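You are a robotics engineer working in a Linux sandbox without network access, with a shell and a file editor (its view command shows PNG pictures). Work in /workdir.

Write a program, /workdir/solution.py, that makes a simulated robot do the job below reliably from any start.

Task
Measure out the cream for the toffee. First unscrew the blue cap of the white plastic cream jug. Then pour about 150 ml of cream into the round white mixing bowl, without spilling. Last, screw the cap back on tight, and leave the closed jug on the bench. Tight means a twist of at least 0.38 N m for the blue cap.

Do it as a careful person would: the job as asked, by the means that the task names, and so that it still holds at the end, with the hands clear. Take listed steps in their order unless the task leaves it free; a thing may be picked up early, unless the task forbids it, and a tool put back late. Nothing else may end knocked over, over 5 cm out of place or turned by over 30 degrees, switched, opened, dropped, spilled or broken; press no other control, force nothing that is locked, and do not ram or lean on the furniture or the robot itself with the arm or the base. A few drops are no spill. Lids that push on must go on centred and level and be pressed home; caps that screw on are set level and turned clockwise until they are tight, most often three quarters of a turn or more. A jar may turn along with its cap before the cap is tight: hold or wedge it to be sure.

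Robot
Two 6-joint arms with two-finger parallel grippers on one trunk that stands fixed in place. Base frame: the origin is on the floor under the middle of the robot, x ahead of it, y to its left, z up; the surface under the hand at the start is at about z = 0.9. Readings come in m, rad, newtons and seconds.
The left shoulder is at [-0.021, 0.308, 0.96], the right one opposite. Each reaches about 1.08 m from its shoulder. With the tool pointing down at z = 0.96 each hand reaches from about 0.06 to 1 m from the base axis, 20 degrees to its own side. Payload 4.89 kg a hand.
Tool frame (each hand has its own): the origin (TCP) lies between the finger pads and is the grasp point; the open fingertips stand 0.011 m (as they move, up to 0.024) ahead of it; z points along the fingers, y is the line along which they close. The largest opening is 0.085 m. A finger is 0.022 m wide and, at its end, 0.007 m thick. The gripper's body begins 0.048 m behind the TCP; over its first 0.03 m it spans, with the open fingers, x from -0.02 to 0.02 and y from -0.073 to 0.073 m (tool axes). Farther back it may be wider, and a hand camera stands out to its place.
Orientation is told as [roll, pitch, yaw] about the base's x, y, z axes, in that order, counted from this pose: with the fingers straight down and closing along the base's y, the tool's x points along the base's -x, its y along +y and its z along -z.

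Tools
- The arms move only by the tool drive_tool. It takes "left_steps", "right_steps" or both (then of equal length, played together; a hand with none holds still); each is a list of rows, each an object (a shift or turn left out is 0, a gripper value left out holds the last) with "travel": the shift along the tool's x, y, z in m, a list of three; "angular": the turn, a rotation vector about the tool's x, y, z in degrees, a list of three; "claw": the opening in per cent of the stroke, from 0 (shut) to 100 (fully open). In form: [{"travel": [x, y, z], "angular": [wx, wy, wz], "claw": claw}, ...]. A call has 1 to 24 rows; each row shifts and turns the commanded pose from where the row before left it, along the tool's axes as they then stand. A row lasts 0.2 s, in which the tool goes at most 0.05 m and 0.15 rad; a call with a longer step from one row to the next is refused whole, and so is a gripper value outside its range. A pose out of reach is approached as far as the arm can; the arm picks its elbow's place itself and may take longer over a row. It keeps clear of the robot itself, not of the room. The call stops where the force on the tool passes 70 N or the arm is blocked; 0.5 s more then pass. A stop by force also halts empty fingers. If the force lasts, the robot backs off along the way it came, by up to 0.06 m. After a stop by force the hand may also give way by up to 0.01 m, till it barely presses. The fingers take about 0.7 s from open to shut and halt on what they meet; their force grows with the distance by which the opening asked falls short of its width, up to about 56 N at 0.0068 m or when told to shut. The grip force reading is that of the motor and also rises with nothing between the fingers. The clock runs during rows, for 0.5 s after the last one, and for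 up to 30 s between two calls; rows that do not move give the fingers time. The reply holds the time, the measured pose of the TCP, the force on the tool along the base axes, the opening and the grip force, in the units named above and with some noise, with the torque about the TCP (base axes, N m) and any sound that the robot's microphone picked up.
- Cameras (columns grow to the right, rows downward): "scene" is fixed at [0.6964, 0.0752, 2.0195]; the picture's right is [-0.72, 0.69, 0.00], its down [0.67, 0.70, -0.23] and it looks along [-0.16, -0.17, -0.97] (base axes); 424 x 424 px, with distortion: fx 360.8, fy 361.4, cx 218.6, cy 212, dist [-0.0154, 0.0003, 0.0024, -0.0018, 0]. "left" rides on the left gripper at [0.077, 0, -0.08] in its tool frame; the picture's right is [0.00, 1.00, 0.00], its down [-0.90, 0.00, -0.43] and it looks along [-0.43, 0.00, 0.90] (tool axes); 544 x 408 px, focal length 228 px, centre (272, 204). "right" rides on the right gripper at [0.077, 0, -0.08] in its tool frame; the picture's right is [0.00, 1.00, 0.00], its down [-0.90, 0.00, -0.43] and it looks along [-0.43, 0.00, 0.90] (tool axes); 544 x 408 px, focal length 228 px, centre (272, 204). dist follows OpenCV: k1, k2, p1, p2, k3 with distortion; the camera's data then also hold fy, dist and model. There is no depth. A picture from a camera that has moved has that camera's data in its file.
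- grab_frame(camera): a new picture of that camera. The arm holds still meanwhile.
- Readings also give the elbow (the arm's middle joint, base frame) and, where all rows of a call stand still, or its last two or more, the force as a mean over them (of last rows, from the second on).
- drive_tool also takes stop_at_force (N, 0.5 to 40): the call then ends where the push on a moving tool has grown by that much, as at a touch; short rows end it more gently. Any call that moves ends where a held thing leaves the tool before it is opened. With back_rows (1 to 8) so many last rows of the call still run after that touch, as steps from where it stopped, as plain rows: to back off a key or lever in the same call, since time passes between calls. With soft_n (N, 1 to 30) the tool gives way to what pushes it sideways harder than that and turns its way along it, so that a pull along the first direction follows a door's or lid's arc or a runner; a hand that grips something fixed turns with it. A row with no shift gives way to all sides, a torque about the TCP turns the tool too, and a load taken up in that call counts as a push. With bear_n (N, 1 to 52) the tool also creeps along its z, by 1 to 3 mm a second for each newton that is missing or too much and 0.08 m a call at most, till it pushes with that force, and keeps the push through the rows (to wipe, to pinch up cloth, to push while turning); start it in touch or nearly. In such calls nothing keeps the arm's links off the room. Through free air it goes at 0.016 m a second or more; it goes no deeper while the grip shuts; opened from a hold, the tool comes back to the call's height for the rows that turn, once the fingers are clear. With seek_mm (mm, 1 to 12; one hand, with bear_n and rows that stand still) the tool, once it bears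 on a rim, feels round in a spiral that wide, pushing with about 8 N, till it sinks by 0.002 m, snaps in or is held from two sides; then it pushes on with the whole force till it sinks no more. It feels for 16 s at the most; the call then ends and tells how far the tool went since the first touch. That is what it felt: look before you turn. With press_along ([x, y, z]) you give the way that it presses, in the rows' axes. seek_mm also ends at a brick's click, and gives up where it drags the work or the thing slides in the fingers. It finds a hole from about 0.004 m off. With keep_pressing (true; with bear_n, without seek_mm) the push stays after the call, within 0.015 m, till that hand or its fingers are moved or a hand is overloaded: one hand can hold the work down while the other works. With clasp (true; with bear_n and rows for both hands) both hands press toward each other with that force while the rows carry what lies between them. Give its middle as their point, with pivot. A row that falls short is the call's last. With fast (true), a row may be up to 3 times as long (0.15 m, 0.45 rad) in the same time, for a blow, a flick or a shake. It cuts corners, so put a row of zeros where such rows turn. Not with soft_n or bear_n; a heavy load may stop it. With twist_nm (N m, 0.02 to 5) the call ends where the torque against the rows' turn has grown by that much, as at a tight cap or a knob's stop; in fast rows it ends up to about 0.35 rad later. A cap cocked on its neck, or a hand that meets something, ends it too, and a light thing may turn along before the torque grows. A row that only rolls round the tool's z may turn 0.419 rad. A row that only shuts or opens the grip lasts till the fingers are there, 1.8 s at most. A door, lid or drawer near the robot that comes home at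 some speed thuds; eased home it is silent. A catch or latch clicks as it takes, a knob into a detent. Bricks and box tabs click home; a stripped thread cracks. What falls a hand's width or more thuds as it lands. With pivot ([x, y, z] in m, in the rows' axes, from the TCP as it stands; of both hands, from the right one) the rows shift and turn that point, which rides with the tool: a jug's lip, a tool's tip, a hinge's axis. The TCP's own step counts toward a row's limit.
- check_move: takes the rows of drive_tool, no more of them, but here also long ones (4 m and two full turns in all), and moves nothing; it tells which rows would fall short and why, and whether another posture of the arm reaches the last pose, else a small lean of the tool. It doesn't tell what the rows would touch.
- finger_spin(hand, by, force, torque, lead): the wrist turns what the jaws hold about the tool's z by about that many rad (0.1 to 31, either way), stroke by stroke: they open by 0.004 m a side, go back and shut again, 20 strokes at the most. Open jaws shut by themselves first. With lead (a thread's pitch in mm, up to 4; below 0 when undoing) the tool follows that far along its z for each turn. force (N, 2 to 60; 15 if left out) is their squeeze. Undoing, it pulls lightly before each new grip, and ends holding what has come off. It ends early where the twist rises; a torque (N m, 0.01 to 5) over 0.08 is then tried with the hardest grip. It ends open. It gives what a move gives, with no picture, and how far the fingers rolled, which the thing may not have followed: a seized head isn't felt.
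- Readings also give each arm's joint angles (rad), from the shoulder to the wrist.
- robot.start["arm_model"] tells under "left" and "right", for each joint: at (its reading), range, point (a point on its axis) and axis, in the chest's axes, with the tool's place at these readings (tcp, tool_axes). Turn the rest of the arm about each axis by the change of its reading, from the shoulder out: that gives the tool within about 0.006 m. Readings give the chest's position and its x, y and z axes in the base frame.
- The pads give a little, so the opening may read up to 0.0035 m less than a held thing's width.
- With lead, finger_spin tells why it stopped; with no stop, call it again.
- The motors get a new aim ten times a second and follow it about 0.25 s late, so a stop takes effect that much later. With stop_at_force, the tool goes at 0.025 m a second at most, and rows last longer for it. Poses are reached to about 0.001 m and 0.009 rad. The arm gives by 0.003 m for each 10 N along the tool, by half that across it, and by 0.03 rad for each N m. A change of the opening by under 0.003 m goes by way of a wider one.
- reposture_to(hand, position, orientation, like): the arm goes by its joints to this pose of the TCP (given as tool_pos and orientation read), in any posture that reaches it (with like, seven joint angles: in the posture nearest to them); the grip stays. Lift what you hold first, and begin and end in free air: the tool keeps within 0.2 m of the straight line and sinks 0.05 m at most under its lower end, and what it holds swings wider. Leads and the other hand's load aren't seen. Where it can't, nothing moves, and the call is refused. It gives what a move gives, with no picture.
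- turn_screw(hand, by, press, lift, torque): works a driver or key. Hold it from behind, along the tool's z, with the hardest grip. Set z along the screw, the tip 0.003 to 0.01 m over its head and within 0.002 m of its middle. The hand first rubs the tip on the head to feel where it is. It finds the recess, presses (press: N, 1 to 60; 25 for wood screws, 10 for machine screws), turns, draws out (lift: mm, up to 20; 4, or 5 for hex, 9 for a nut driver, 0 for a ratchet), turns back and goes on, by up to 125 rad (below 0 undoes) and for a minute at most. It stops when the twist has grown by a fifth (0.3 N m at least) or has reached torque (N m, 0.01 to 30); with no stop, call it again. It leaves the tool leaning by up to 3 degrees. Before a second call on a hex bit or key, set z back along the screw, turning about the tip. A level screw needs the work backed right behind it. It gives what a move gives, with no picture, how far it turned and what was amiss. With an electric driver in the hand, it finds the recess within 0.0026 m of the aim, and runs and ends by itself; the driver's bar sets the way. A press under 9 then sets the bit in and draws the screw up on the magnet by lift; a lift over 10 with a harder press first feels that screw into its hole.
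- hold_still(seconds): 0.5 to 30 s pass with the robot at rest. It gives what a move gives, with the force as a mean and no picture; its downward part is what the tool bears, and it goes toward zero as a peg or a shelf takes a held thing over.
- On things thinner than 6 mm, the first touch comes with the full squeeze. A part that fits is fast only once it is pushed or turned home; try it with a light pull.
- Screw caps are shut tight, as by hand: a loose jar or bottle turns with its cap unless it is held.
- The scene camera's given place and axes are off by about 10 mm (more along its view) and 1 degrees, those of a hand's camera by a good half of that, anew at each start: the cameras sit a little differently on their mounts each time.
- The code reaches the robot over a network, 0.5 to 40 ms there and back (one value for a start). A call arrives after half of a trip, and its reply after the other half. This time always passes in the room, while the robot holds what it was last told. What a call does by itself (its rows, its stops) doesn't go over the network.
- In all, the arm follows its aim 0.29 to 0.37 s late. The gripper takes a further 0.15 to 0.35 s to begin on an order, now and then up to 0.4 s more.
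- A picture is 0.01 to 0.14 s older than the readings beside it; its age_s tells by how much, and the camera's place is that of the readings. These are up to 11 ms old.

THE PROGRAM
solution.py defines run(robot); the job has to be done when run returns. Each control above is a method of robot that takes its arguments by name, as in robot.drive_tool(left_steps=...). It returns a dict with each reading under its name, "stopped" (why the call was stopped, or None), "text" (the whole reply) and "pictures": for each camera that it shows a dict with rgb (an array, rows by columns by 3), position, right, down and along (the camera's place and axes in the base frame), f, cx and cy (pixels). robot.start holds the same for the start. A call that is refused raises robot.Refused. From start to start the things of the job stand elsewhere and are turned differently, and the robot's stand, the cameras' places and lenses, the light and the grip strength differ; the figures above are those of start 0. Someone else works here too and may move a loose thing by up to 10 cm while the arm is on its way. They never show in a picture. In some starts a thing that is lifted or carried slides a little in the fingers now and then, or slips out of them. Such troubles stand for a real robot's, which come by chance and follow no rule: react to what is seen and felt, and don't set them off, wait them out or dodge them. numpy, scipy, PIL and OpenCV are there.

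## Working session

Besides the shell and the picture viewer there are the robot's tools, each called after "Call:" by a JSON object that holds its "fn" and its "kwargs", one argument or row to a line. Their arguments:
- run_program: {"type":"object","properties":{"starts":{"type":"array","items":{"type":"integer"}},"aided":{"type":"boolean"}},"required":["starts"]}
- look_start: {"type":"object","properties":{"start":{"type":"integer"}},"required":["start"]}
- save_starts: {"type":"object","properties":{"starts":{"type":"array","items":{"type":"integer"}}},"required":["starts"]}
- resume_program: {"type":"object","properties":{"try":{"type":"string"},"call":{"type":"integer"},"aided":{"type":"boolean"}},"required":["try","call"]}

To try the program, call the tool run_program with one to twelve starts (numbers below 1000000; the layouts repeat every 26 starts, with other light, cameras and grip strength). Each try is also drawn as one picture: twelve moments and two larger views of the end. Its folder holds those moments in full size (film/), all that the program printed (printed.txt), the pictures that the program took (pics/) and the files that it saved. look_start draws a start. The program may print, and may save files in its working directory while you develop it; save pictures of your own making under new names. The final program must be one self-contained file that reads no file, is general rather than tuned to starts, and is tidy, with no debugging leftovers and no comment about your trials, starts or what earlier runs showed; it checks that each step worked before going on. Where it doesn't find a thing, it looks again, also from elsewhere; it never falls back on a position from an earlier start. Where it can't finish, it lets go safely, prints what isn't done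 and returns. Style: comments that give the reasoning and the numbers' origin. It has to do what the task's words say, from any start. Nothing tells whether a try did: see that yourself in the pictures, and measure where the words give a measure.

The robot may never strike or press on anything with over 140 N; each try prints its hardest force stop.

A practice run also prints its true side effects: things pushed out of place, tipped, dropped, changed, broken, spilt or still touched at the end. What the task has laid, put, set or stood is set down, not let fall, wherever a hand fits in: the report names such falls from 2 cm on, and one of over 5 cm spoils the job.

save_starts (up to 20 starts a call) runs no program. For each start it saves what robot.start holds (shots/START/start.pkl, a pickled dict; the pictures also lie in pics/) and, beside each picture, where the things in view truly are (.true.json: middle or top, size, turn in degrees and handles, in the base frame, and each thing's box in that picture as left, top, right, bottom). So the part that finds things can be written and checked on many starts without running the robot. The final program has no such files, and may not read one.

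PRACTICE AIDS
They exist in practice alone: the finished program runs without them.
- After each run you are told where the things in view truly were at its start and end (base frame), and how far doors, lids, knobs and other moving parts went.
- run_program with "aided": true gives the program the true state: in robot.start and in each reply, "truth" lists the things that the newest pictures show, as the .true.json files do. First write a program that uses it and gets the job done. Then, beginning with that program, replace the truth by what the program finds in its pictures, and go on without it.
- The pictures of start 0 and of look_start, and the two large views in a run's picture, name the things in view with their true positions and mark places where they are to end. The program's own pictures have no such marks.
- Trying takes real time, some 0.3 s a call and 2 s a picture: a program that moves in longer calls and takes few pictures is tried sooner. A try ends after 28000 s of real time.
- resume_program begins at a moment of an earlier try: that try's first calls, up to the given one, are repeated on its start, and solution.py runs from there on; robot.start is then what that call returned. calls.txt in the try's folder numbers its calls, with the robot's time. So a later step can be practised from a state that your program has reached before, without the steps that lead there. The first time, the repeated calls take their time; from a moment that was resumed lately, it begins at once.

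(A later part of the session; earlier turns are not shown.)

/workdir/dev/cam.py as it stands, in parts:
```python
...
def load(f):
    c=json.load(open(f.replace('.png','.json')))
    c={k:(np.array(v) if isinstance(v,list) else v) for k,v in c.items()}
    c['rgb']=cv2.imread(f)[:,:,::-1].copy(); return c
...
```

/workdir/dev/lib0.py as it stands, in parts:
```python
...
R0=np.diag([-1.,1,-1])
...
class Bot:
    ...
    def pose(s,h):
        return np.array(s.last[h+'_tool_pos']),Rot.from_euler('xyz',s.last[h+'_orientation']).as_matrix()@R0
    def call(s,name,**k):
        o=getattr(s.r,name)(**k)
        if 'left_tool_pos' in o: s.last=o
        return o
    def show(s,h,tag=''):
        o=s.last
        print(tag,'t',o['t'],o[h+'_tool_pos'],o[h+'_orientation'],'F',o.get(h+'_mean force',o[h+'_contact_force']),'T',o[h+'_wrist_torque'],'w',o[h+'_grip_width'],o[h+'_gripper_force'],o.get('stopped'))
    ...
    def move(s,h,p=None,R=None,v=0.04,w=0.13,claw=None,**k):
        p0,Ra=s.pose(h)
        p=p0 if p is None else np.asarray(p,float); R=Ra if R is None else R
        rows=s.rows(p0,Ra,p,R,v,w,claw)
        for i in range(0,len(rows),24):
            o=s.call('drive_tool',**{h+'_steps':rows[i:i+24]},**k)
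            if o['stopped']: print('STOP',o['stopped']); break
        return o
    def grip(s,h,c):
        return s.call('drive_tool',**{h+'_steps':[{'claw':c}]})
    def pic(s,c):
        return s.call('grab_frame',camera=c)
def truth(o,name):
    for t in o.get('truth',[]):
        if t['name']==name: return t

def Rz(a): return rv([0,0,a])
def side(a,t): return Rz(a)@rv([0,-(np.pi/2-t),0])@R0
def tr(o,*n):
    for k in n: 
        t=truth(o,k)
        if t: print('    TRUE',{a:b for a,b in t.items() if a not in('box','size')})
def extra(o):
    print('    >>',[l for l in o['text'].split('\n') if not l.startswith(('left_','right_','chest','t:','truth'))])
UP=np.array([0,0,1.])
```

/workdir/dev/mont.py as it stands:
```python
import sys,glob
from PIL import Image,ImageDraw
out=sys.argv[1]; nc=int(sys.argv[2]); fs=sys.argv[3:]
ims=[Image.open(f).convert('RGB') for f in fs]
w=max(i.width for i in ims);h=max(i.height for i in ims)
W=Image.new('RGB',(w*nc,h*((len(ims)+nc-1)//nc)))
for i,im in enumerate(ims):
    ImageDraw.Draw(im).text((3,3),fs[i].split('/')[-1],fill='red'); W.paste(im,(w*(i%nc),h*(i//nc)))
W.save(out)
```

Call:
{"fn": "resume_program", "kwargs": {
  "try": "010_start7",
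  "call": 89,
  "aided": true
}}

```text
start 7: the program ran to its end; ended at 231 s after 34 calls; force stops 0; side effects: cream jug is still touched; picture: runs/011_start7/film.png
truly, at the start (base frame, m): cream jug middle [0.489, -0.136, 1.024], turned 156.0 degrees; white mixing bowl middle [0.642, 0.172, 1.042], turned 180.0 degrees; blue cap middle [0.499, -0.14, 1.144], turned 156.0 degrees; pin magnet middle [0.762, 0.102, 1.316], turned 0.0 degrees; bench scale tare key middle [0.5, 0.101, 0.939], slid to -0.0 (shut 0.0, open 0.002); bench scale power key middle [0.5, 0.241, 0.939], slid to -0.0 (shut 0.0, open 0.002)
truly, at the end (base frame, m): cream jug middle [0.531, -0.14, 1.026], turned -21.0 degrees; white mixing bowl middle [0.642, 0.172, 1.042], turned 180.0 degrees; blue cap middle [0.522, -0.144, 1.149], turned -152.0 degrees; bench scale tare key middle [0.5, 0.101, 0.939], slid to -0.0 (shut 0.0, open 0.002); bench scale middle [0.603, 0.172, 0.939], turned -90.0 degrees; pin magnet middle [0.762, 0.102, 1.316], turned 0.0 degrees; perforated utensil pot middle [0.84, -0.12, 1.399], turned -163.0 degrees; piping nozzle middle [0.853, 0.004, 1.36], turned 180.0 degrees; piping nozzle middle [0.865, -0.029, 1.36], turned 180.0 degrees; bench scale power key middle [0.5, 0.241, 0.939], slid to -0.0 (shut 0.0, open 0.002); piping nozzle middle [0.885, 0.004, 1.36], turned 180.0 degrees; nozzle tub middle [0.885, -0.012, 1.383], turned 180.0 degrees
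truly, parts that move: bench scale tare key slides from 0 (shut) to 2 (open) mm: -0 at the start, -0 to -0 on the way, -0 at the end; bench scale power key slides from 0 (shut) to 2 (open) mm: -0 at the start, -0 to -0 on the way, -0 at the end; hob power key slides from 0 (shut) to 2 (open) mm: -0 at the start, -0 to -0 on the way, -0 at the end; hob plus key slides from 0 (shut) to 2 (open) mm: -0 at the start, -0 to -0 on the way, -0 at the end; hob minus key slides from 0 (shut) to 2 (open) mm: -0 at the start, -0 to -0 on the way, -0 at the end
6]}
 t 222.9 [0.5215, -0.1125, 1.1627] [0.003, -0.035, 1.627] F [-0.4, 5.3, -0.2] T [0.05, -0.03, 0.0] w 0.0002 46.8 stopped in row 2 (right hand): the held thing left the tool; the commanded pose is now the measured one
    TRUE {'name': 'blue cap', 'centre': [0.522, -0.145, 1.149], 'yaw': -142.0, 'tilt': 4, 'foot_top_z': [1.14, 1.159]}
 t 224.1 [0.5203, -0.1121, 1.1623] [-0.016, -0.028, 2.066] F [0.4, 1.8, 0.0] T [0.03, 0.01, -0.01] w 0.0002 45.6 stopped in row 2 (right hand): the held thing left the tool; the commanded pose is now the measured one
    TRUE {'name': 'blue cap', 'centre': [0.521, -0.145, 1.149], 'yaw': -152.0, 'tilt': 4, 'foot_top_z': [1.14, 1.159]}
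 t 226.2 [0.5204, -0.1116, 1.1624] [-0.016, -0.028, 2.064] F [0.61, 1.31, -0.13] T [0.02, -0.02, 0.01] w 0.0002 45.6 the jaws are shut, and hold nothing
 t 226.2 [0.5224, -0.1391, 1.0814] [0.077, -1.239, -0.51] F [-2.01, -0.47, -0.5] T [-0.01, -0.06, 0.01] w 0.0579 55.6 the jaws are shut, and hold nothing
    >> ['fingers rolled: 0.0', 'strokes: 0', 'stopped: the jaws are shut, and hold nothing']
    TRUE {'name': 'cream jug', 'centre': [0.531, -0.14, 1.026], 'yaw': -21.0, 'tilt': 4, 'foot_top_z': [0.898, 1.155]}
    TRUE {'name': 'blue cap', 'centre': [0.522, -0.145, 1.149], 'yaw': -152.0, 'tilt': 4, 'foot_top_z': [1.14, 1.158]}
 t 227.9 [0.5205, -0.1114, 1.1623] [-0.016, -0.028, 2.047] F [0.4, 1.0, 1.6] T [0.02, -0.04, -0.03] w 0.0002 45.8 None
    TRUE {'name': 'blue cap', 'centre': [0.522, -0.145, 1.149], 'yaw': -152.0, 'tilt': 4, 'foot_top_z': [1.14, 1.158]}
 t 228.8 [0.5205, -0.1113, 1.1623] [-0.016, -0.028, 2.03] F [1.4, 0.8, -1.0] T [0.03, 0.01, 0.03] w 0.0002 45.6 None
    TRUE {'name': 'blue cap', 'centre': [0.522, -0.145, 1.149], 'yaw': -152.0, 'tilt': 4, 'foot_top_z': [1.14, 1.158]}
 t 229.6 [0.5205, -0.1113, 1.1623] [-0.016, -0.028, 2.013] F [0.3, 0.1, 0.6] T [0.04, -0.03, 0.01] w 0.0002 45.5 None
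    TRUE {'name': 'blue cap', 'centre': [0.522, -0.145, 1.149], 'yaw': -152.0, 'tilt': 4, 'foot_top_z': [1.14, 1.158]}
 t 230.5 [0.5205, -0.1112, 1.1623] [-0.016, -0.028, 1.995] F [0.1, 0.1, 0.4] T [0.0, 0.04, -0.03] w 0.0002 46.0 None
    TRUE {'name': 'blue cap', 'centre': [0.522, -0.144, 1.149], 'yaw': -152.0, 'tilt': 4, 'foot_top_z': [1.14, 1.158]}
 t 231.3 [0.5205, -0.1112, 1.1623] [-0.016, -0.028, 1.977] F [-0.6, 0.6, -0.2] T [0.02, 0.02, -0.01] w 0.0002 45.7 None
    TRUE {'name': 'blue cap', 'centre': [0.522, -0.144, 1.149], 'yaw': -152.0, 'tilt': 4, 'foot_top_z': [1.14, 1.158]}
```

```bash
cd /workdir; head -24 runs/011_start7/printed.txt | cut -c1-150|sed "s/'name'://;s/'foot_top_z'.*//"; python3 dev/mont.py dev/m.png 3 $(ls runs/011_start7/pics/*.png | tail -7 | head -6)
```

```text
    TRUE { 'cream jug', 'centre': [0.534, -0.123, 1.024], 'yaw': -25.0, 'tilt': 0, 
 t 194.8 [0.5223, -0.1273, 1.0832] [-0.042, -1.235, -0.398] F [0.61, 1.16, -2.05] T [0.07, -0.05, -0.03] w 0.0772 1.2 None
 t 197.7 [0.5215, -0.1261, 1.0788] [-0.005, -1.223, -0.433] F [0.41, 2.23, 3.69] T [-0.04, 0.01, -0.04] w 0.0575 55.9 None
    TRUE { 'cream jug', 'centre': [0.532, -0.13, 1.025], 'yaw': -27.0, 'tilt': 1, 
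    TRUE { 'blue cap', 'centre': [0.441, -0.18, 1.334], 'yaw': -116.0, 'tilt': 0, 
in hand [3.20987236e-04 2.69996355e-06 1.04993790e-02]
STOP stopped in row 9 (right hand): the force on the tool changed by as much as was asked; the commanded pose now lies on the row's line, as far along
 t 213.3 [0.5231, -0.1248, 1.1661] [0.0, -0.002, -2.007] F [1.0, -0.6, 0.7] T [-0.02, -0.05, 0.0] w 0.0434 55.9 stopped in row 9 (right hand): the for
    TRUE { 'blue cap', 'centre': [0.523, -0.125, 1.156], 'yaw': 129.0, 'tilt': 1, 
 t 214.6 [0.5228, -0.1243, 1.1659] [0.001, -0.002, -2.007] F [-0.03, 0.24, 4.92] T [-0.07, 0.04, -0.01] w 0.0434 56.7 None
    TRUE { 'blue cap', 'centre': [0.523, -0.125, 1.155], 'yaw': 129.0, 'tilt': 0, 
    >> ["right joints allow a turn about the tool's z of: [0.698, -5.236]"]
 t 215.6 [0.5228, -0.1253, 1.1638] [0.0, 0.0, -1.485] F [-0.5, -1.6, 0.4] T [-0.02, 0.01, -0.01] w 0.0434 56.5 None
    TRUE { 'blue cap', 'centre': [0.523, -0.126, 1.153], 'yaw': 159.0, 'tilt': 0, 
 t 216.7 [0.523, -0.1253, 1.1611] [-0.002, 0.0, -0.96] F [-0.9, -2.5, 0.8] T [-0.03, 0.01, 0.02] w 0.0434 55.9 None
    TRUE { 'blue cap', 'centre': [0.523, -0.126, 1.151], 'yaw': -171.0, 'tilt': 1, 
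 t 217.7 [0.5223, -0.1256, 1.1576] [-0.004, 0.002, -0.438] F [-1.9, -3.7, 0.2] T [0.1, 0.07, -0.05] w 0.0434 55.8 None
    TRUE { 'blue cap', 'centre': [0.522, -0.126, 1.147], 'yaw': -141.0, 'tilt': 0, 
 t 218.8 [0.5235, -0.1248, 1.1571] [0.003, -0.004, 0.036] F [0.4, 1.1, 6.2] T [-0.05, 0.03, -1.69] w 0.0428 55.8 None
    TRUE { 'blue cap', 'centre': [0.522, -0.125, 1.147], 'yaw': -133.0, 'tilt': 0, 
 t 219.8 [0.5242, -0.1232, 1.1576] [0.004, -0.005, 0.553] F [2.4, 6.5, 4.0] T [0.13, 0.04, -1.77] w 0.0428 54.6 None
    TRUE { 'blue cap', 'centre': [0.517, -0.127, 1.147], 'yaw': -128.0, 'tilt': 1, 
 t 221.6 [0.5243, -0.1173, 1.1596] [0.003, -0.019, 1.124] F [5.9, 24.0, 7.3] T [0.47, 0.06, -0.47] w 0.0366 54.2 None
    TRUE { 'blue cap', 'centre': [0.515, -0.136, 1.148], 'yaw': -133.0, 'tilt': 2, 
```

View /workdir/dev/m.png

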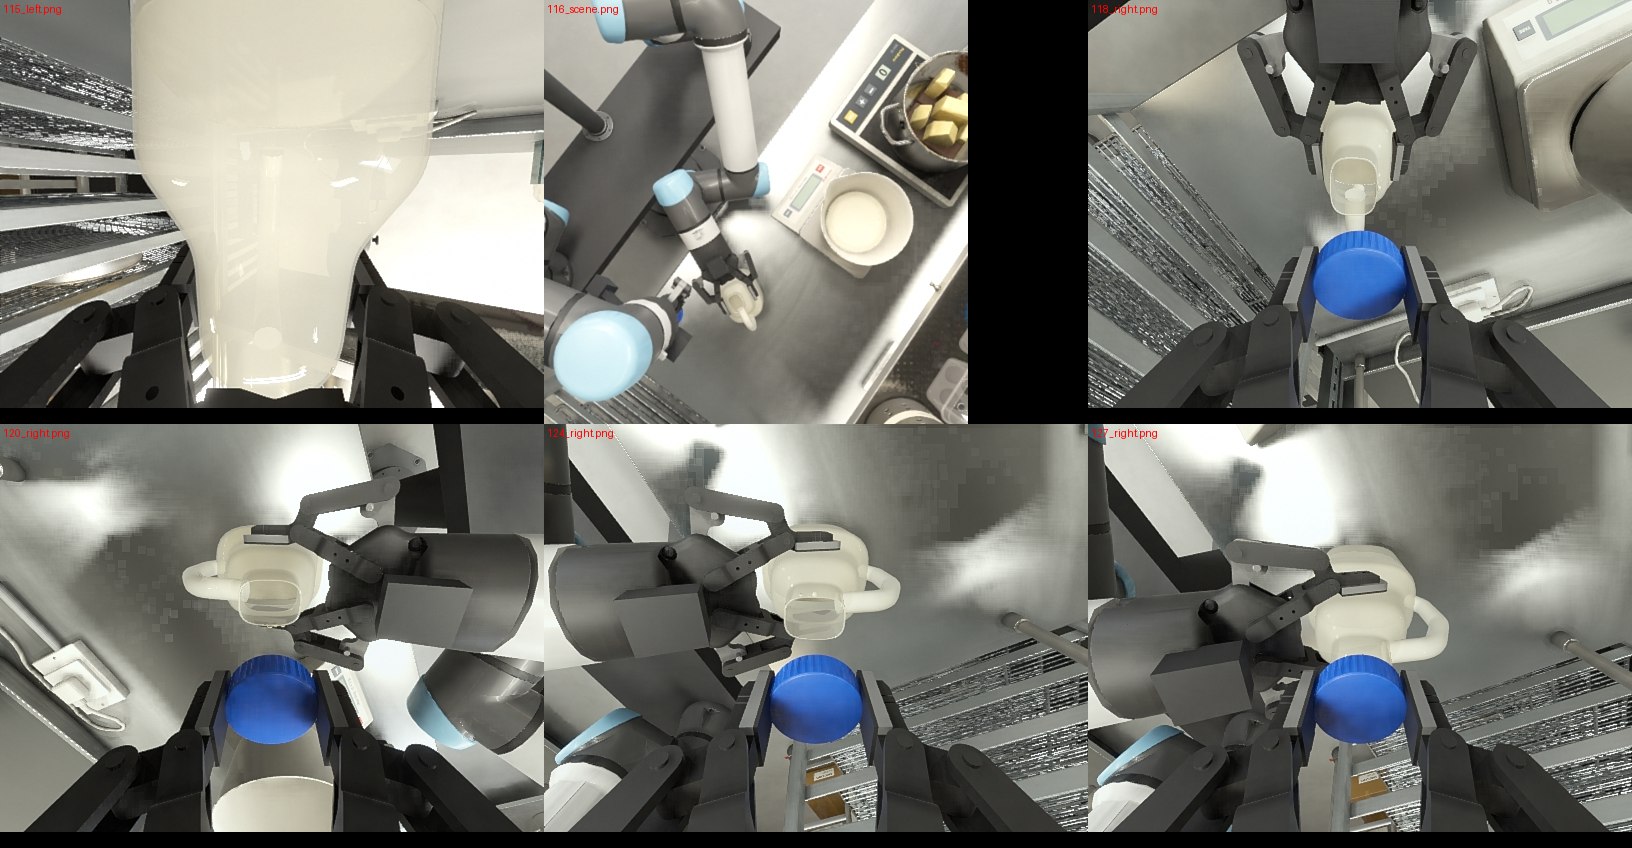

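```bash
cd /workdir; sed -n 88,112p runs/011_start7/calls.txt | tr '\n' ';'; head -3 runs/011_start7/calls.txt; cat > dev/e8.py <<'E'
def run(robot):
    b=Bot(robot); o=b.call('hold_still',seconds=0.5)
    a=np.radians(-25); RL=side(a,np.radians(20))
    o=b.grip('left',90)
    p,R=b.pose('left'); p[2]=1.078
    b.move('left',p,RL); o=b.grip('left',0); o=b.grip('left',80); o=b.grip('left',0); b.show('left'); o=b.pic('scene'); tr(o,'cream jug')
    T=truth(o,'cream jug'); y=np.radians(T['yaw']); neck=np.array(T['centre'])-0.0108*np.array([np.cos(y),np.sin(y),0]); neck[2]=1.148
    p,R=b.pose('right'); inh=R.T@(truth(o,'blue cap')['centre']-p)
    R=Rz(np.radians(65))@R0
    def st(o,tag):
        c=truth(o,'blue cap'); print(tag,o['t'],(Rz(y).T@(c['centre']-neck)*1000).round(1),c['tilt'],c['yaw'],o.get('right_mean force',o['right_contact_force']),o['right_wrist_torque'],(o['stopped'] or '')[:200])
    b.move('right',neck+0.05*UP-R@inh,R)
    for d in [(10,0),(0,10),(7,0),(0,7),(5,0),(0,5),(3,0)]:
        tgt=neck+Rz(y)@[d[0]/1e3,d[1]/1e3,0]
        for k in range(2): b.move('right',tgt+0.012*UP-R@inh,R)
        o=b.call('drive_tool',right_steps=[{'travel':[0,0,0.001]}]*15,stop_at_force=4); st(o,d)
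        o=b.call('drive_tool',right_steps=[{}]*8,bear_n=6); st(o,'  bear')
        if truth(o,'blue cap')['centre'][2]<1.15: break
    o=b.call('finger_spin',hand='right',by=14,force=30,torque=0.5,lead=3); st(o,'spin'); b.show('right'); b.show('left'); extra(o); o=b.pic('right');tr(o,'cream jug','blue cap')
    b.grip('right',0)
    for k in range(5):
        o=b.call('drive_tool',right_steps=[{'angular':[0,0,1]}]); st(o,'tw')
E
cat dev/lib0.py dev/kin.py dev/e8.py > solution.py
```

```text
88 190.8 s drive_tool;89 192.3 s hold_still;90 193.3 s hold_still;91 194.8 s drive_tool;92 195.6 s drive_tool;93 197.7 s drive_tool;94 197.7 s grab_frame;95 197.8 s grab_frame;96 199.4 s drive_tool;97 199.4 s grab_frame;98 202.7 s drive_tool;99 202.7 s grab_frame;100 208.2 s drive_tool;101 209.0 s drive_tool;102 209.0 s grab_frame;103 210.1 s drive_tool;104 210.9 s drive_tool;105 210.9 s grab_frame;106 213.3 s drive_tool;107 214.6 s drive_tool;108 215.6 s drive_tool;109 216.7 s drive_tool;110 217.7 s drive_tool;111 218.8 s drive_tool;112 219.8 s drive_tool;1 1.9 s drive_tool
2 5.2 s drive_tool
3 5.2 s grab_frame
```

Call:
{"fn": "resume_program", "kwargs": {
  "try": "010_start7",
  "call": 89,
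  "aided": true
}}

```text
start 7: the program ran to its end; ended at 292 s after 44 calls; force stops 0; side effects: cream jug is still touched; cream jug/cap is still touched; picture: runs/012_start7/film.png
truly, at the start (base frame, m): cream jug middle [0.489, -0.136, 1.024], turned 156.0 degrees; white mixing bowl middle [0.642, 0.172, 1.042], turned 180.0 degrees; blue cap middle [0.499, -0.14, 1.144], turned 156.0 degrees; pin magnet middle [0.762, 0.102, 1.316], turned 0.0 degrees; bench scale tare key middle [0.5, 0.101, 0.939], slid to -0.0 (shut 0.0, open 0.002); bench scale power key middle [0.5, 0.241, 0.939], slid to -0.0 (shut 0.0, open 0.002)
truly, at the end (base frame, m): cream jug middle [0.53, -0.13, 1.024], turned -27.0 degrees; white mixing bowl middle [0.642, 0.172, 1.042], turned 180.0 degrees; blue cap middle [0.52, -0.125, 1.144], turned -156.0 degrees; bench scale tare key middle [0.5, 0.101, 0.939], slid to -0.0 (shut 0.0, open 0.002); bench scale middle [0.603, 0.172, 0.939], turned -90.0 degrees; pin magnet middle [0.762, 0.102, 1.316], turned 0.0 degrees; bench scale power key middle [0.5, 0.241, 0.939], slid to -0.0 (shut 0.0, open 0.002); perforated utensil pot middle [0.84, -0.12, 1.399], turned -163.0 degrees; piping nozzle middle [0.853, 0.004, 1.36], turned 180.0 degrees; piping nozzle middle [0.865, -0.029, 1.36], turned 180.0 degrees; piping nozzle middle [0.885, 0.004, 1.36], turned 180.0 degrees; nozzle tub middle [0.885, -0.012, 1.383], turned 180.0 degrees
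truly, parts that move: bench scale tare key slides from 0 (shut) to 2 (open) mm: -0 at the start, -0 to -0 on the way, -0 at the end; bench scale power key slides from 0 (shut) to 2 (open) mm: -0 at the start, -0 to -0 on the way, -0 at the end
8.6 -0.  12. ] 1 -51.0 [0.32, -0.09, 5.64] [0.08, 0.09, -0.06] 
(0, 7) 225.4 [-0.9  7.5  7. ] 0 -51.0 [-0.7, 0.0, 0.5] [0.0, 0.03, -0.02] stopped in row 9 (right hand): the force on the tool changed by as much as was asked; the commanded pose now lies on the row's line, as far along as the tool got
  bear 227.6 [-0.9  7.5  7. ] 0 -51.0 [0.01, 0.1, 5.93] [-0.06, 0.08, -0.01] 
(5, 0) 230.8 [ 5.9  0.9 12. ] 1 -51.0 [0.3, 0.1, 1.0] [0.06, 0.02, -0.03] stopped in row 5 (right hand): the force on the tool changed by as much as was asked; the commanded pose now lies on the row's line, as far along as the tool got
  bear 233.1 [ 5.9  0.9 12. ] 1 -51.0 [0.37, 0.03, 5.89] [-0.02, 0.18, 0.01] 
(0, 5) 236.9 [0.  5.7 7. ] 0 -51.0 [0.1, 0.6, 0.8] [-0.01, -0.03, -0.02] stopped in row 8 (right hand): the force on the tool changed by as much as was asked; the commanded pose now lies on the row's line, as far along as the tool got
  bear 239.2 [0.  5.7 7. ] 0 -51.0 [0.28, 0.21, 5.65] [-0.09, 0.16, -0.02] 
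(3, 0) 242.3 [ 3.2 -0.5 11. ] 1 -51.0 [-0.7, -0.4, 0.7] [0.05, 0.02, 0.01] stopped in row 4 (right hand): the force on the tool changed by as much as was asked; the commanded pose now lies on the row's line, as far along as the tool got
  bear 244.5 [ 3.2 -0.5 11. ] 1 -51.0 [-0.19, -0.26, 5.77] [0.08, 0.14, -0.01] 
spin 285.6 [-2.6 -0.1 -4. ] 0 -153.0 [0.1, 0.27, -0.1] [-0.02, -0.01, -0.02] the twist at the wrist rose to the torque asked for
 t 285.6 [0.5215, -0.1247, 1.1557] [0.003, -0.019, 0.363] F [0.1, 0.27, -0.1] T [-0.02, -0.01, -0.02] w 0.0637 0.0 the twist at the wrist rose to the torque asked for
 t 285.6 [0.5211, -0.1252, 1.0793] [-0.021, -1.234, -0.412] F [0.22, -0.64, 2.98] T [0.01, 0.01, 0.11] w 0.0575 50.9 the twist at the wrist rose to the torque asked for
    >> ['fingers rolled: 7.924', 'strokes: 5', 'stopped: the twist at the wrist rose to the torque asked for']
    TRUE {'name': 'cream jug', 'centre': [0.53, -0.13, 1.024], 'yaw': -25.0, 'tilt': 0, 'foot_top_z': [0.9, 1.148]}
    TRUE {'name': 'blue cap', 'centre': [0.521, -0.125, 1.144], 'yaw': -153.0, 'tilt': 0, 'foot_top_z': [1.137, 1.151]}
tw 288.6 [-2.6 -0.1 -4. ] 0 -154.0 [-0.4, 0.1, 0.4] [-0.13, -0.12, 0.25] 
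tw 289.4 [-2.6 -0.1 -4. ] 0 -154.0 [1.1, -0.2, 0.2] [-0.04, -0.03, 0.4] 
tw 290.3 [-2.6 -0.1 -4. ] 0 -155.0 [0.6, -1.7, -0.2] [-0.06, -0.05, 0.51] 
tw 291.1 [-3.5 -0.6 -4. ] 0 -156.0 [0.2, -1.4, -0.3] [-0.01, -0.06, 0.68] 
tw 292.0 [-3.5 -0.6 -4. ] 0 -156.0 [1.0, 0.1, 0.9] [0.03, -0.01, 0.7]
```

```bash
cd /workdir; python3 - <<'E'
s=open('dev/e8.py').read()
i=s.index("    for d in [")
s=s[:i]+'''    for d in [(0,0),(3,0),(-3,0),(0,4),(0,-4),(5,3),(-6,-2),(-1,0)]:
        tgt=neck+Rz(y)@[d[0]/1e3,d[1]/1e3,0]
        for k in range(2): b.move('right',tgt+0.018*UP-R@inh,R)
        o=b.call('drive_tool',right_steps=[{'travel':[0,0,0.001]}]*22,stop_at_force=4); o['stopped']=None; st(o,d)
        o=b.call('drive_tool',right_steps=[{}]*3,bear_n=8,seek_mm=6); st(o,'  seek'); extra(o)
        o=b.call('drive_tool',right_steps=[{'travel':[0,0,-0.002]}]*9,stop_at_force=14); st(o,'  up')
        p,R_=b.pose('right'); print('   ',(R_.T@(truth(o,'blue cap')['centre']-p)).round(4),truth(o,'cream jug')['centre'])
'''
open('dev/e9.py','w').write(s)
E
cat dev/lib0.py dev/kin.py dev/e9.py > solution.py
```

```text
(no output)
```

Call:
{"fn": "resume_program", "kwargs": {
  "try": "010_start7",
  "call": 89,
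  "aided": true
}}

```text
start 7: the program ran to its end; ended at 347 s after 48 calls; force stops 0; side effects: cream jug is still touched; cream jug/cap is still touched; picture: runs/013_start7/film.png
truly, at the start (base frame, m): cream jug middle [0.489, -0.136, 1.024], turned 156.0 degrees; white mixing bowl middle [0.642, 0.172, 1.042], turned 180.0 degrees; blue cap middle [0.499, -0.14, 1.144], turned 156.0 degrees; pin magnet middle [0.762, 0.102, 1.316], turned 0.0 degrees; bench scale tare key middle [0.5, 0.101, 0.939], slid to -0.0 (shut 0.0, open 0.002); bench scale power key middle [0.5, 0.241, 0.939], slid to -0.0 (shut 0.0, open 0.002)
truly, at the end (base frame, m): cream jug middle [0.533, -0.131, 1.024], turned -26.0 degrees; white mixing bowl middle [0.642, 0.172, 1.042], turned 180.0 degrees; blue cap middle [0.522, -0.123, 1.161], turned -50.0 degrees; bench scale tare key middle [0.5, 0.101, 0.939], slid to -0.0 (shut 0.0, open 0.002); bench scale middle [0.603, 0.172, 0.939], turned -90.0 degrees; pin magnet middle [0.762, 0.102, 1.316], turned 0.0 degrees; perforated utensil pot middle [0.84, -0.12, 1.399], turned -163.0 degrees; bench scale power key middle [0.5, 0.241, 0.939], slid to -0.0 (shut 0.0, open 0.002); piping nozzle middle [0.853, 0.004, 1.36], turned 180.0 degrees; piping nozzle middle [0.865, -0.029, 1.36], turned 180.0 degrees; piping nozzle middle [0.885, 0.004, 1.36], turned 180.0 degrees; nozzle tub middle [0.885, -0.012, 1.383], turned 180.0 degrees
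truly, parts that move: bench scale tare key slides from 0 (shut) to 2 (open) mm: -0 at the start, -0 to -0 on the way, -0 at the end; bench scale power key slides from 0 (shut) to 2 (open) mm: -0 at the start, -0 to -0 on the way, -0 at the end
2, -0.131, 1.024]
(0, -4) 276.2 [ 0.1 -3.2  7. ] 1 -50.0 [-0.5, 0.5, 0.8] [0.04, 0.03, -0.01] 
  seek 280.3 [-0.4 -0.1 -1. ] 0 -49.0 [0.41, 0.62, 6.03] [-0.03, -0.13, 0.03] stopped in row 3 (right hand): it sank and bears again, or is held from two sides; the commanded pose is now the measured one
    >> ["right joints allow a turn about the tool's z of: [3.84, -2.094]", 'the right tool went since the first touch: [0.001, 0.0031, -0.0082]', 'stopped in row 3 (right hand): it sank and bears again, or is held from two sides; the commanded pose is now the measured one']
  up 282.8 [-0.4 -0.1 17. ] 0 -50.0 [-0.4, 0.7, 0.3] [0.02, -0.01, -0.02] 
    [ 0.0001 -0.0001  0.0105] [0.532, -0.131, 1.024]
(5, 3) 287.0 [ 5.4  4.  12. ] 1 -50.0 [-0.3, -0.7, -0.3] [0.0, 0.04, 0.0] 
  seek 301.7 [-0.4 -0.1 -1. ] 0 -50.0 [-0.78, 0.04, 7.33] [0.07, 0.03, -0.02] stopped in row 3 (right hand): it sank and bears again, or is held from two sides; the commanded pose is now the measured one
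    >> ["right joints allow a turn about the tool's z of: [3.84, -2.269]", 'the right tool went since the first touch: [-0.0073, -0.0007, -0.0126]', 'stopped in row 3 (right hand): it sank and bears again, or is held from two sides; the commanded pose is now the measured one']
  up 304.1 [-0.8  0.8 16. ] 0 -50.0 [-0.8, -0.2, -0.8] [0.0, 0.01, -0.01] 
    [-0.0004 -0.0001  0.0108] [0.532, -0.131, 1.024]
(-6, -2) 308.4 [-6.2 -1.9 12. ] 1 -49.0 [0.2, 0.8, 0.4] [0.03, 0.02, 0.05] 
  seek 318.2 [-0.4 -0.1 -1. ] 0 -49.0 [-0.61, -0.21, 7.13] [-0.05, -0.11, 0.02] stopped in row 3 (right hand): it sank and bears again, or is held from two sides; the commanded pose is now the measured one
    >> ["right joints allow a turn about the tool's z of: [3.84, -2.094]", 'the right tool went since the first touch: [0.0066, -0.0008, -0.0125]', 'stopped in row 3 (right hand): it sank and bears again, or is held from two sides; the commanded pose is now the measured one']
  up 320.6 [-0.4 -0.1 17. ] 0 -49.0 [0.0, -0.2, -0.1] [-0.01, 0.0, -0.01] 
    [0.0007 0.0003 0.0102] [0.533, -0.131, 1.024]
(-1, 0) 327.4 [-0.4 -0.1 -1. ] 0 -49.0 [0.3, -0.2, -0.4] [0.19, 0.1, 0.01] 
  seek 344.6 [-1.7  0.4 -1. ] 1 -50.0 [1.1, -0.29, 8.03] [0.04, 0.12, 0.06] 
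    >> ["right joints allow a turn about the tool's z of: [3.84, -2.269]", 'the right tool went since the first touch: [-0.0004, 0.002, -0.0002]']
  up 347.1 [-2.6  2.1 13. ] 1 -50.0 [-0.1, -0.6, 0.1] [0.01, -0.04, -0.01] 
    [ 0.0015 -0.0005  0.0102] [0.533, -0.131, 1.024]
```

```bash
cd /workdir; head -32 runs/013_start7/printed.txt | sed 's/"right joints[^"]*",\?//' | cut -c1-220
```

```text
 t 201.9 [0.5215, -0.1255, 1.0789] [-0.004, -1.227, -0.433] F [0.27, 1.61, 1.75] T [-0.07, 0.03, 0.02] w 0.0582 54.1 None
    TRUE {'name': 'cream jug', 'centre': [0.533, -0.131, 1.024], 'yaw': -27.0, 'tilt': 0, 'foot_top_z': [0.9, 1.148]}
(0, 0) 211.1 [-0.4 -0.1 -1. ] 0 -51.0 [0.5, -1.9, -1.4] [0.05, 0.04, 0.01] 
  seek 228.3 [ 0.5  0.4 -1. ] 0 -54.0 [-0.16, -0.9, 7.93] [0.05, 0.08, 0.0] 
    >> [ 'the right tool went since the first touch: [0.0007, 0.0005, 0.0]']
  up 230.3 [-0.4 -0.1 -1. ] 0 -54.0 [-0.6, -1.3, -5.0] [0.02, 0.04, 0.0] stopped in row 7 (right hand): the force on the tool changed by as much as was asked; the commanded pose now lies on the row's line, as far along a
    [0.0004 0.0002 0.0106] [0.533, -0.131, 1.024]
(3, 0) 235.2 [2.7 0.4 8. ] 0 -50.0 [-0.4, 0.3, 0.4] [-0.02, 0.0, 0.03] 
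  seek 244.5 [-0.4 -0.1 -1. ] 0 -50.0 [-1.25, 0.81, 7.39] [0.0, -0.03, 0.01] stopped in row 3 (right hand): it sank and bears again, or is held from two sides; the commanded pose is now the measured one
    >> [ 'the right tool went since the first touch: [-0.003, 0.001, -0.0087]', 'stopped in row 3 (right hand): it sank and bears again, or is held from two sides; the commanded pose is now the measured one']
  up 247.0 [-0.4 -0.1 17. ] 0 -50.0 [-1.2, 0.0, -0.3] [-0.07, -0.02, -0.01] 
    [ 0.0001 -0.0003  0.0102] [0.532, -0.131, 1.024]
(-3, 0) 252.2 [-2.6 -0.1  7. ] 1 -49.0 [-0.5, -0.3, 0.7] [0.01, -0.02, 0.02] 
  seek 256.3 [-0.4 -0.1 -1. ] 0 -49.0 [-0.03, -0.89, 6.28] [0.0, -0.01, -0.02] stopped in row 3 (right hand): it sank and bears again, or is held from two sides; the commanded pose is now the measured one
    >> [ 'the right tool went since the first touch: [0.002, -0.0016, -0.0079]', 'stopped in row 3 (right hand): it sank and bears again, or is held from two sides; the commanded pose is now the measured one']
  up 258.8 [-0.4 -0.1 17. ] 0 -49.0 [-0.1, 0.5, 0.7] [0.0, -0.01, -0.01] 
    [ 0.0001 -0.0004  0.0105] [0.533, -0.131, 1.024]
(0, 4) 263.8 [0.  3.5 7. ] 0 -49.0 [0.9, -0.8, 0.9] [0.04, 0.02, 0.0] 
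  seek 268.8 [-0.4 -0.1 -1. ] 0 -49.0 [0.12, -0.85, 6.38] [0.07, -0.01, -0.02] stopped in row 3 (right hand): it sank and bears again, or is held from two sides; the commanded pose is now the measured one
    >> [ 'the right tool went since the first touch: [-0.0025, -0.0032, -0.0082]', 'stopped in row 3 (right hand): it sank and bears again, or is held from two sides; the commanded pose is now the measured one']
  up 271.2 [-0.4 -0.1 17. ] 0 -49.0 [-0.7, 0.2, -0.2] [0.03, -0.01, 0.03] 
    [0.0009 0.0002 0.0101] [0.532, -0.131, 1.024]
(0, -4) 276.2 [ 0.1 -3.2  7. ] 1 -50.0 [-0.5, 0.5, 0.8] [0.04, 0.03, -0.01] 
  seek 280.3 [-0.4 -0.1 -1. ] 0 -49.0 [0.41, 0.62, 6.03] [-0.03, -0.13, 0.03] stopped in row 3 (right hand): it sank and bears again, or is held from two sides; the commanded pose is now the measured one
    >> [ 'the right tool went since the first touch: [0.001, 0.0031, -0.0082]', 'stopped in row 3 (right hand): it sank and bears again, or is held from two sides; the commanded pose is now the measured one']
  up 282.8 [-0.4 -0.1 17. ] 0 -50.0 [-0.4, 0.7, 0.3] [0.02, -0.01, -0.02] 
    [ 0.0001 -0.0001  0.0105] [0.532, -0.131, 1.024]
(5, 3) 287.0 [ 5.4  4.  12. ] 1 -50.0 [-0.3, -0.7, -0.3] [0.0, 0.04, 0.0] 
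  seek 301.7 [-0.4 -0.1 -1. ] 0 -50.0 [-0.78, 0.04, 7.33] [0.07, 0.03, -0.02] stopped in row 3 (right hand): it sank and bears again, or is held from two sides; the commanded pose is now the measured one
    >> [ 'the right tool went since the first touch: [-0.0073, -0.0007, -0.0126]', 'stopped in row 3 (right hand): it sank and bears again, or is held from two sides; the commanded pose is now the measured one']
  up 304.1 [-0.8  0.8 16. ] 0 -50.0 [-0.8, -0.2, -0.8] [0.0, 0.01, -0.01] 
    [-0.0004 -0.0001  0.0108] [0.532, -0.131, 1.024]
```

```bash
cd /workdir
cat > dev/p1.py <<'E'
import cv2
import numpy as np
from scipy import ndimage, optimize
from scipy.spatial.transform import Rotation

UP = np.array([0.0, 0.0, 1.0])
TOOL_DOWN = np.diag([-1.0, 1.0, -1.0])      # the tool's axes at orientation [0, 0, 0]
BENCH_Z = 0.9

# The jug (m), measured in its own frame: origin under the neck, x toward the handle. Each level
# is a rounded rectangle |x|^n + |y / 0.8|^n = h^n with the half length h listed here.
JUG_LEVELS = [0.0, 0.002, 0.008, 0.115, 0.128, 0.14, 0.152, 0.162, 0.19, 0.2, 0.212, 0.222, 0.248]
JUG_HALF = [0.044, 0.052, 0.055, 0.055, 0.053, 0.048, 0.041, 0.038, 0.0355, 0.033, 0.026, 0.019, 0.0185]
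JUG_ASPECT, JUG_POWER, JUG_HEIGHT = 0.8, 3.5, 0.248
HANDLE_LINE = [(0.02, 0.218), (0.036, 0.215), (0.052, 0.208), (0.061, 0.193), (0.068, 0.174),
               (0.068, 0.155), (0.066, 0.135), (0.055, 0.117)]           # (x, z) of its middle
HANDLE_RADIUS = 0.008
CAP_RADIUS, CAP_HEIGHT = 0.0215, 0.014
CAP_ON_JUG = BENCH_Z + 0.244                # height of the cap's middle when it is tight
CAP_ON_BENCH = BENCH_Z + CAP_HEIGHT / 2
BOWL_RADIUS, BOWL_RIM_Z = 0.096, BENCH_Z + 0.207     # a bowl of 0.129 on a scale of 0.078


def unit(v):
    return v / np.linalg.norm(v, axis=-1, keepdims=True)


def turn(vector):
    return Rotation.from_rotvec(vector).as_matrix()


def turn_vector(matrix):
    return Rotation.from_matrix(matrix).as_rotvec()


def heading(angle):
    return np.stack([np.cos(angle), np.sin(angle), np.zeros_like(angle)], -1)


def wrap(angle):
    return (angle + np.pi) % (2 * np.pi) - np.pi


def at_height(point, z):
    return np.array([point[0], point[1], z])


def lattice(reach, step, depth=0.0):
    """Shifts on a grid, up to `reach` either way in x and y and `depth` in z."""
    axes = [np.arange(-round(r / step), round(r / step) + 1) * step for r in (reach, reach, depth)]
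    return np.stack(np.meshgrid(*axes), -1).reshape(-1, 3)


class View:
    """A picture with its camera, and the direction of the edges in it."""

    def __init__(self, picture):
        self.rgb = np.asarray(picture["rgb"], np.float32)
        self.eye = np.array(picture["position"], float)
        self.axes = np.array([picture["right"], picture["down"], picture["along"]], float)
        self.focal = np.array([picture["f"], picture.get("fy", picture["f"])])
        self.centre = np.array([picture["cx"], picture["cy"]]) - 0.5
        self.dist = np.array(picture.get("dist", np.zeros(5)), float)
        # Edges are kept as twice their angle, so it is all one which side is the brighter, and
        # with a strength that levels off just above the picture's grain, so that a faint edge of
        # the white jug on a highlight counts as much as a hard one.
        soft = cv2.GaussianBlur(self.rgb, (0, 0), 1.0)
        gx, gy = (cv2.Sobel(soft, cv2.CV_32F, a, 1 - a) / 8 for a in (1, 0))
        power = (gx * gx + gy * gy).sum(2)
        grain = max(2.0, 6 * np.percentile(power, 25))
        self.edges = np.dstack([(gx * gx - gy * gy).sum(2), (2 * gx * gy).sum(2)]) / (power + grain)[..., None]

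    def distort(self, flat):
        k1, k2, p1, p2, k3 = self.dist
        x, y = flat[..., 0], flat[..., 1]
        r = x * x + y * y
        gain = 1 + r * (k1 + r * (k2 + r * k3))
        return np.stack([x * gain + 2 * p1 * x * y + p2 * (r + 2 * x * x),
                         y * gain + 2 * p2 * x * y + p1 * (r + 2 * y * y)], -1)

    def project(self, points):
        local = (points - self.eye) @ self.axes.T
        flat = np.clip(local[..., :2] / np.maximum(local[..., 2:], 1e-3), -2, 2)
        return (self.distort(flat) if self.dist.any() else flat) * self.focal + self.centre

    def ray(self, pixels):
        flat = (pixels - self.centre) / self.focal
        ideal = flat
        for _ in range(4):
            ideal = ideal + flat - self.distort(ideal)
        return unit(np.concatenate([ideal, np.ones_like(ideal[..., :1])], -1) @ self.axes)

    def on_level(self, direction, z):
        return self.eye + direction * (z - self.eye[2]) / direction[..., 2:]

    def sample(self, image, points):
        """The image's values at a 2-d array of points in space; zero outside the picture."""
        return cv2.remap(image, self.project(points).astype(np.float32), None, cv2.INTER_LINEAR)

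    def match(self, points, tangents, shifts, blur=0.0):
        """For each shift of a curve in space, how well edges run along it: 1 all round, 0 by chance."""
        edges = cv2.GaussianBlur(self.edges, (0, 0), blur) if blur else self.edges
        a, b = unit(self.project(points + 1e-3 * tangents) - self.project(points) + 1e-9).T
        wanted = np.stack([b * b - a * a, -2 * a * b], -1)
        return (self.sample(edges, shifts[:, None] + points) * wanted).sum(2).mean(1)


def mount_error(view, tcp, axes):
    """Where a hand camera truly sits, less where it is said to (tool axes), from the open pads.

    The pads' sizes are the gripper's data. The mount's half degree of tilt is left: it is
    absorbed at the pads, and makes only 1 mm at 0.1 m beyond them.
    """
    points, tangents = [], []
    for s in (-1, 1):
        corners = np.array([(0.011, 0.0495 * s, -0.01), (0.011, 0.0495 * s, 0.011), (0.011, 0.0425 * s, 0.011),
                            (-0.011, 0.0425 * s, 0.011), (-0.011, 0.0425 * s, -0.022)])
        for a, b, count in zip(corners, corners[1:], (8, 10, 16, 16)):
            points += [a + (b - a) * t for t in np.linspace(0.1, 0.9, count)]
            tangents += [unit(b - a)] * count
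    points, tangents = tcp + np.array(points) @ axes.T, np.array(tangents) @ axes.T
    best = np.zeros(3)
    for reach, step in ((0.015, 0.001), (0.0015, 0.00025)):
        shifts = best + lattice(reach, step, reach)
        scores = view.match(points, tangents, shifts, blur=1.5)
        best = shifts[scores.argmax()]
    return -axes.T @ best, scores.max()
E
cat > dev/util.py <<'E'
import json,pickle,glob,sys,time
import numpy as np, cv2
np.set_printoptions(precision=4,suppress=True,linewidth=200)
def loadpic(f):
    c=json.load(open(f.replace('.png','.json'))); c['rgb']=cv2.imread(f)[:,:,::-1].copy(); return c
def shot(s):
    d=pickle.load(open(f'/workdir/shots/{s}/start.pkl','rb')); T={}
    for c in ['scene','left','right']:
        for t in json.load(open(f'/workdir/shots/{s}/pics/000_{c}.true.json'))['things']: T[t['name']]=t
    j=T['cream jug']; y=np.radians(j['yaw']); T['neck']=np.array([j['centre'][0]-0.0108*np.cos(y),j['centre'][1]-0.0108*np.sin(y),0.9]); T['yaw']=y
    T['bowl']=np.array(T['white mixing bowl']['centre'][:2]+[1.107])+[0.0025,0,0]
    return d,T
def overlay(v,pts,k=3,box=None,size=None,txt=''):
    im=cv2.resize(v.rgb.astype(np.uint8)[:,:,::-1],None,fx=k,fy=k,interpolation=cv2.INTER_CUBIC)
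    q=(v.project(pts)+0.5)*k
    for x,y in q: cv2.circle(im,(int(x),int(y)),1,(0,0,255),-1)
    if size:
        c=(q.min(0)+q.max(0))/2; r=int((q.max(0)-q.min(0)).max()*1.4); im=cv2.resize(cv2.getRectSubPix(im,(r,r),tuple(map(float,c))),(size,size),interpolation=cv2.INTER_AREA)
    elif box: im=im[box[1]*k:box[3]*k,box[0]*k:box[2]*k].copy()
    cv2.putText(im,txt,(2,12),0,0.42,(0,255,0),1)
    return im
def tile(ims,n,f='/workdir/dev/m.png'):
    ims=ims+[ims[0]*0]*(-len(ims)%n); cv2.imwrite(f,np.vstack([np.hstack(ims[i:i+n]) for i in range(0,len(ims),n)]))
E
cat > /tmp/t.py <<'E'
import sys; sys.path.insert(0,'/workdir/dev')
from util import *; from p1 import *
ims=[];E=[]
for s in range(26):
    d,T=shot(s)
    for h in ('left','right'):
        v=View(d['pictures'][h]); R=Rotation.from_euler('xyz',d[h+'_orientation']).as_matrix()@TOOL_DOWN; p=np.array(d[h+'_tool_pos'])
        e,sc=mount_error(v,p,R); E.append([*e*1000,sc]); v.eye+=R@e
        if s<3:
            P=np.array([(x,y*k,z) for k in(-1,1) for x in(-.011,.011) for y in(.0425,.0495) for z in np.linspace(-.0265,.011,8)])
            ims.append(overlay(v,p+P@R.T,3,(110,220,440,360)))
E=np.array(E); print(E.mean(0),E.std(0),E.min(0),E.max(0)); print(np.sort(E[:,3]).round(2)); print(np.sort(np.linalg.norm(E[:,:3],axis=1)).round(1)); tile(ims,2)
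E
python3 /tmp/t.py
```

```text
[ 0.7638 -0.0051 -0.2691  0.5645] [5.1918 3.6916 6.556  0.0554] [-15.25    -7.25   -15.25     0.4641] [10.2395  9.75   10.5     0.6935]
[0.46 0.47 0.47 0.48 0.49 0.49 0.5  0.5  0.51 0.51 0.51 0.52 0.53 0.53 0.53 0.53 0.54 0.54 0.54 0.54 0.54 0.55 0.55 0.55 0.55 0.55 0.55 0.56 0.56 0.56 0.57 0.57 0.58 0.59 0.59 0.6  0.6  0.61 0.61
 0.61 0.62 0.62 0.62 0.63 0.64 0.64 0.64 0.65 0.65 0.65 0.66 0.69]
[ 1.3  2.6  2.9  3.6  3.8  3.9  4.   4.3  4.5  4.8  5.1  5.2  5.8  6.1  6.4  6.5  7.   7.4  7.4  7.5  7.6  7.7  7.8  8.   8.   8.1  8.2  8.3  8.5  8.6  8.6  8.9  9.   9.   9.2  9.2  9.4  9.4  9.4
  9.6  9.8  9.9 11.3 11.5 12.9 13.2 13.5 14.3 16.1 16.1 16.3 18.9]
```

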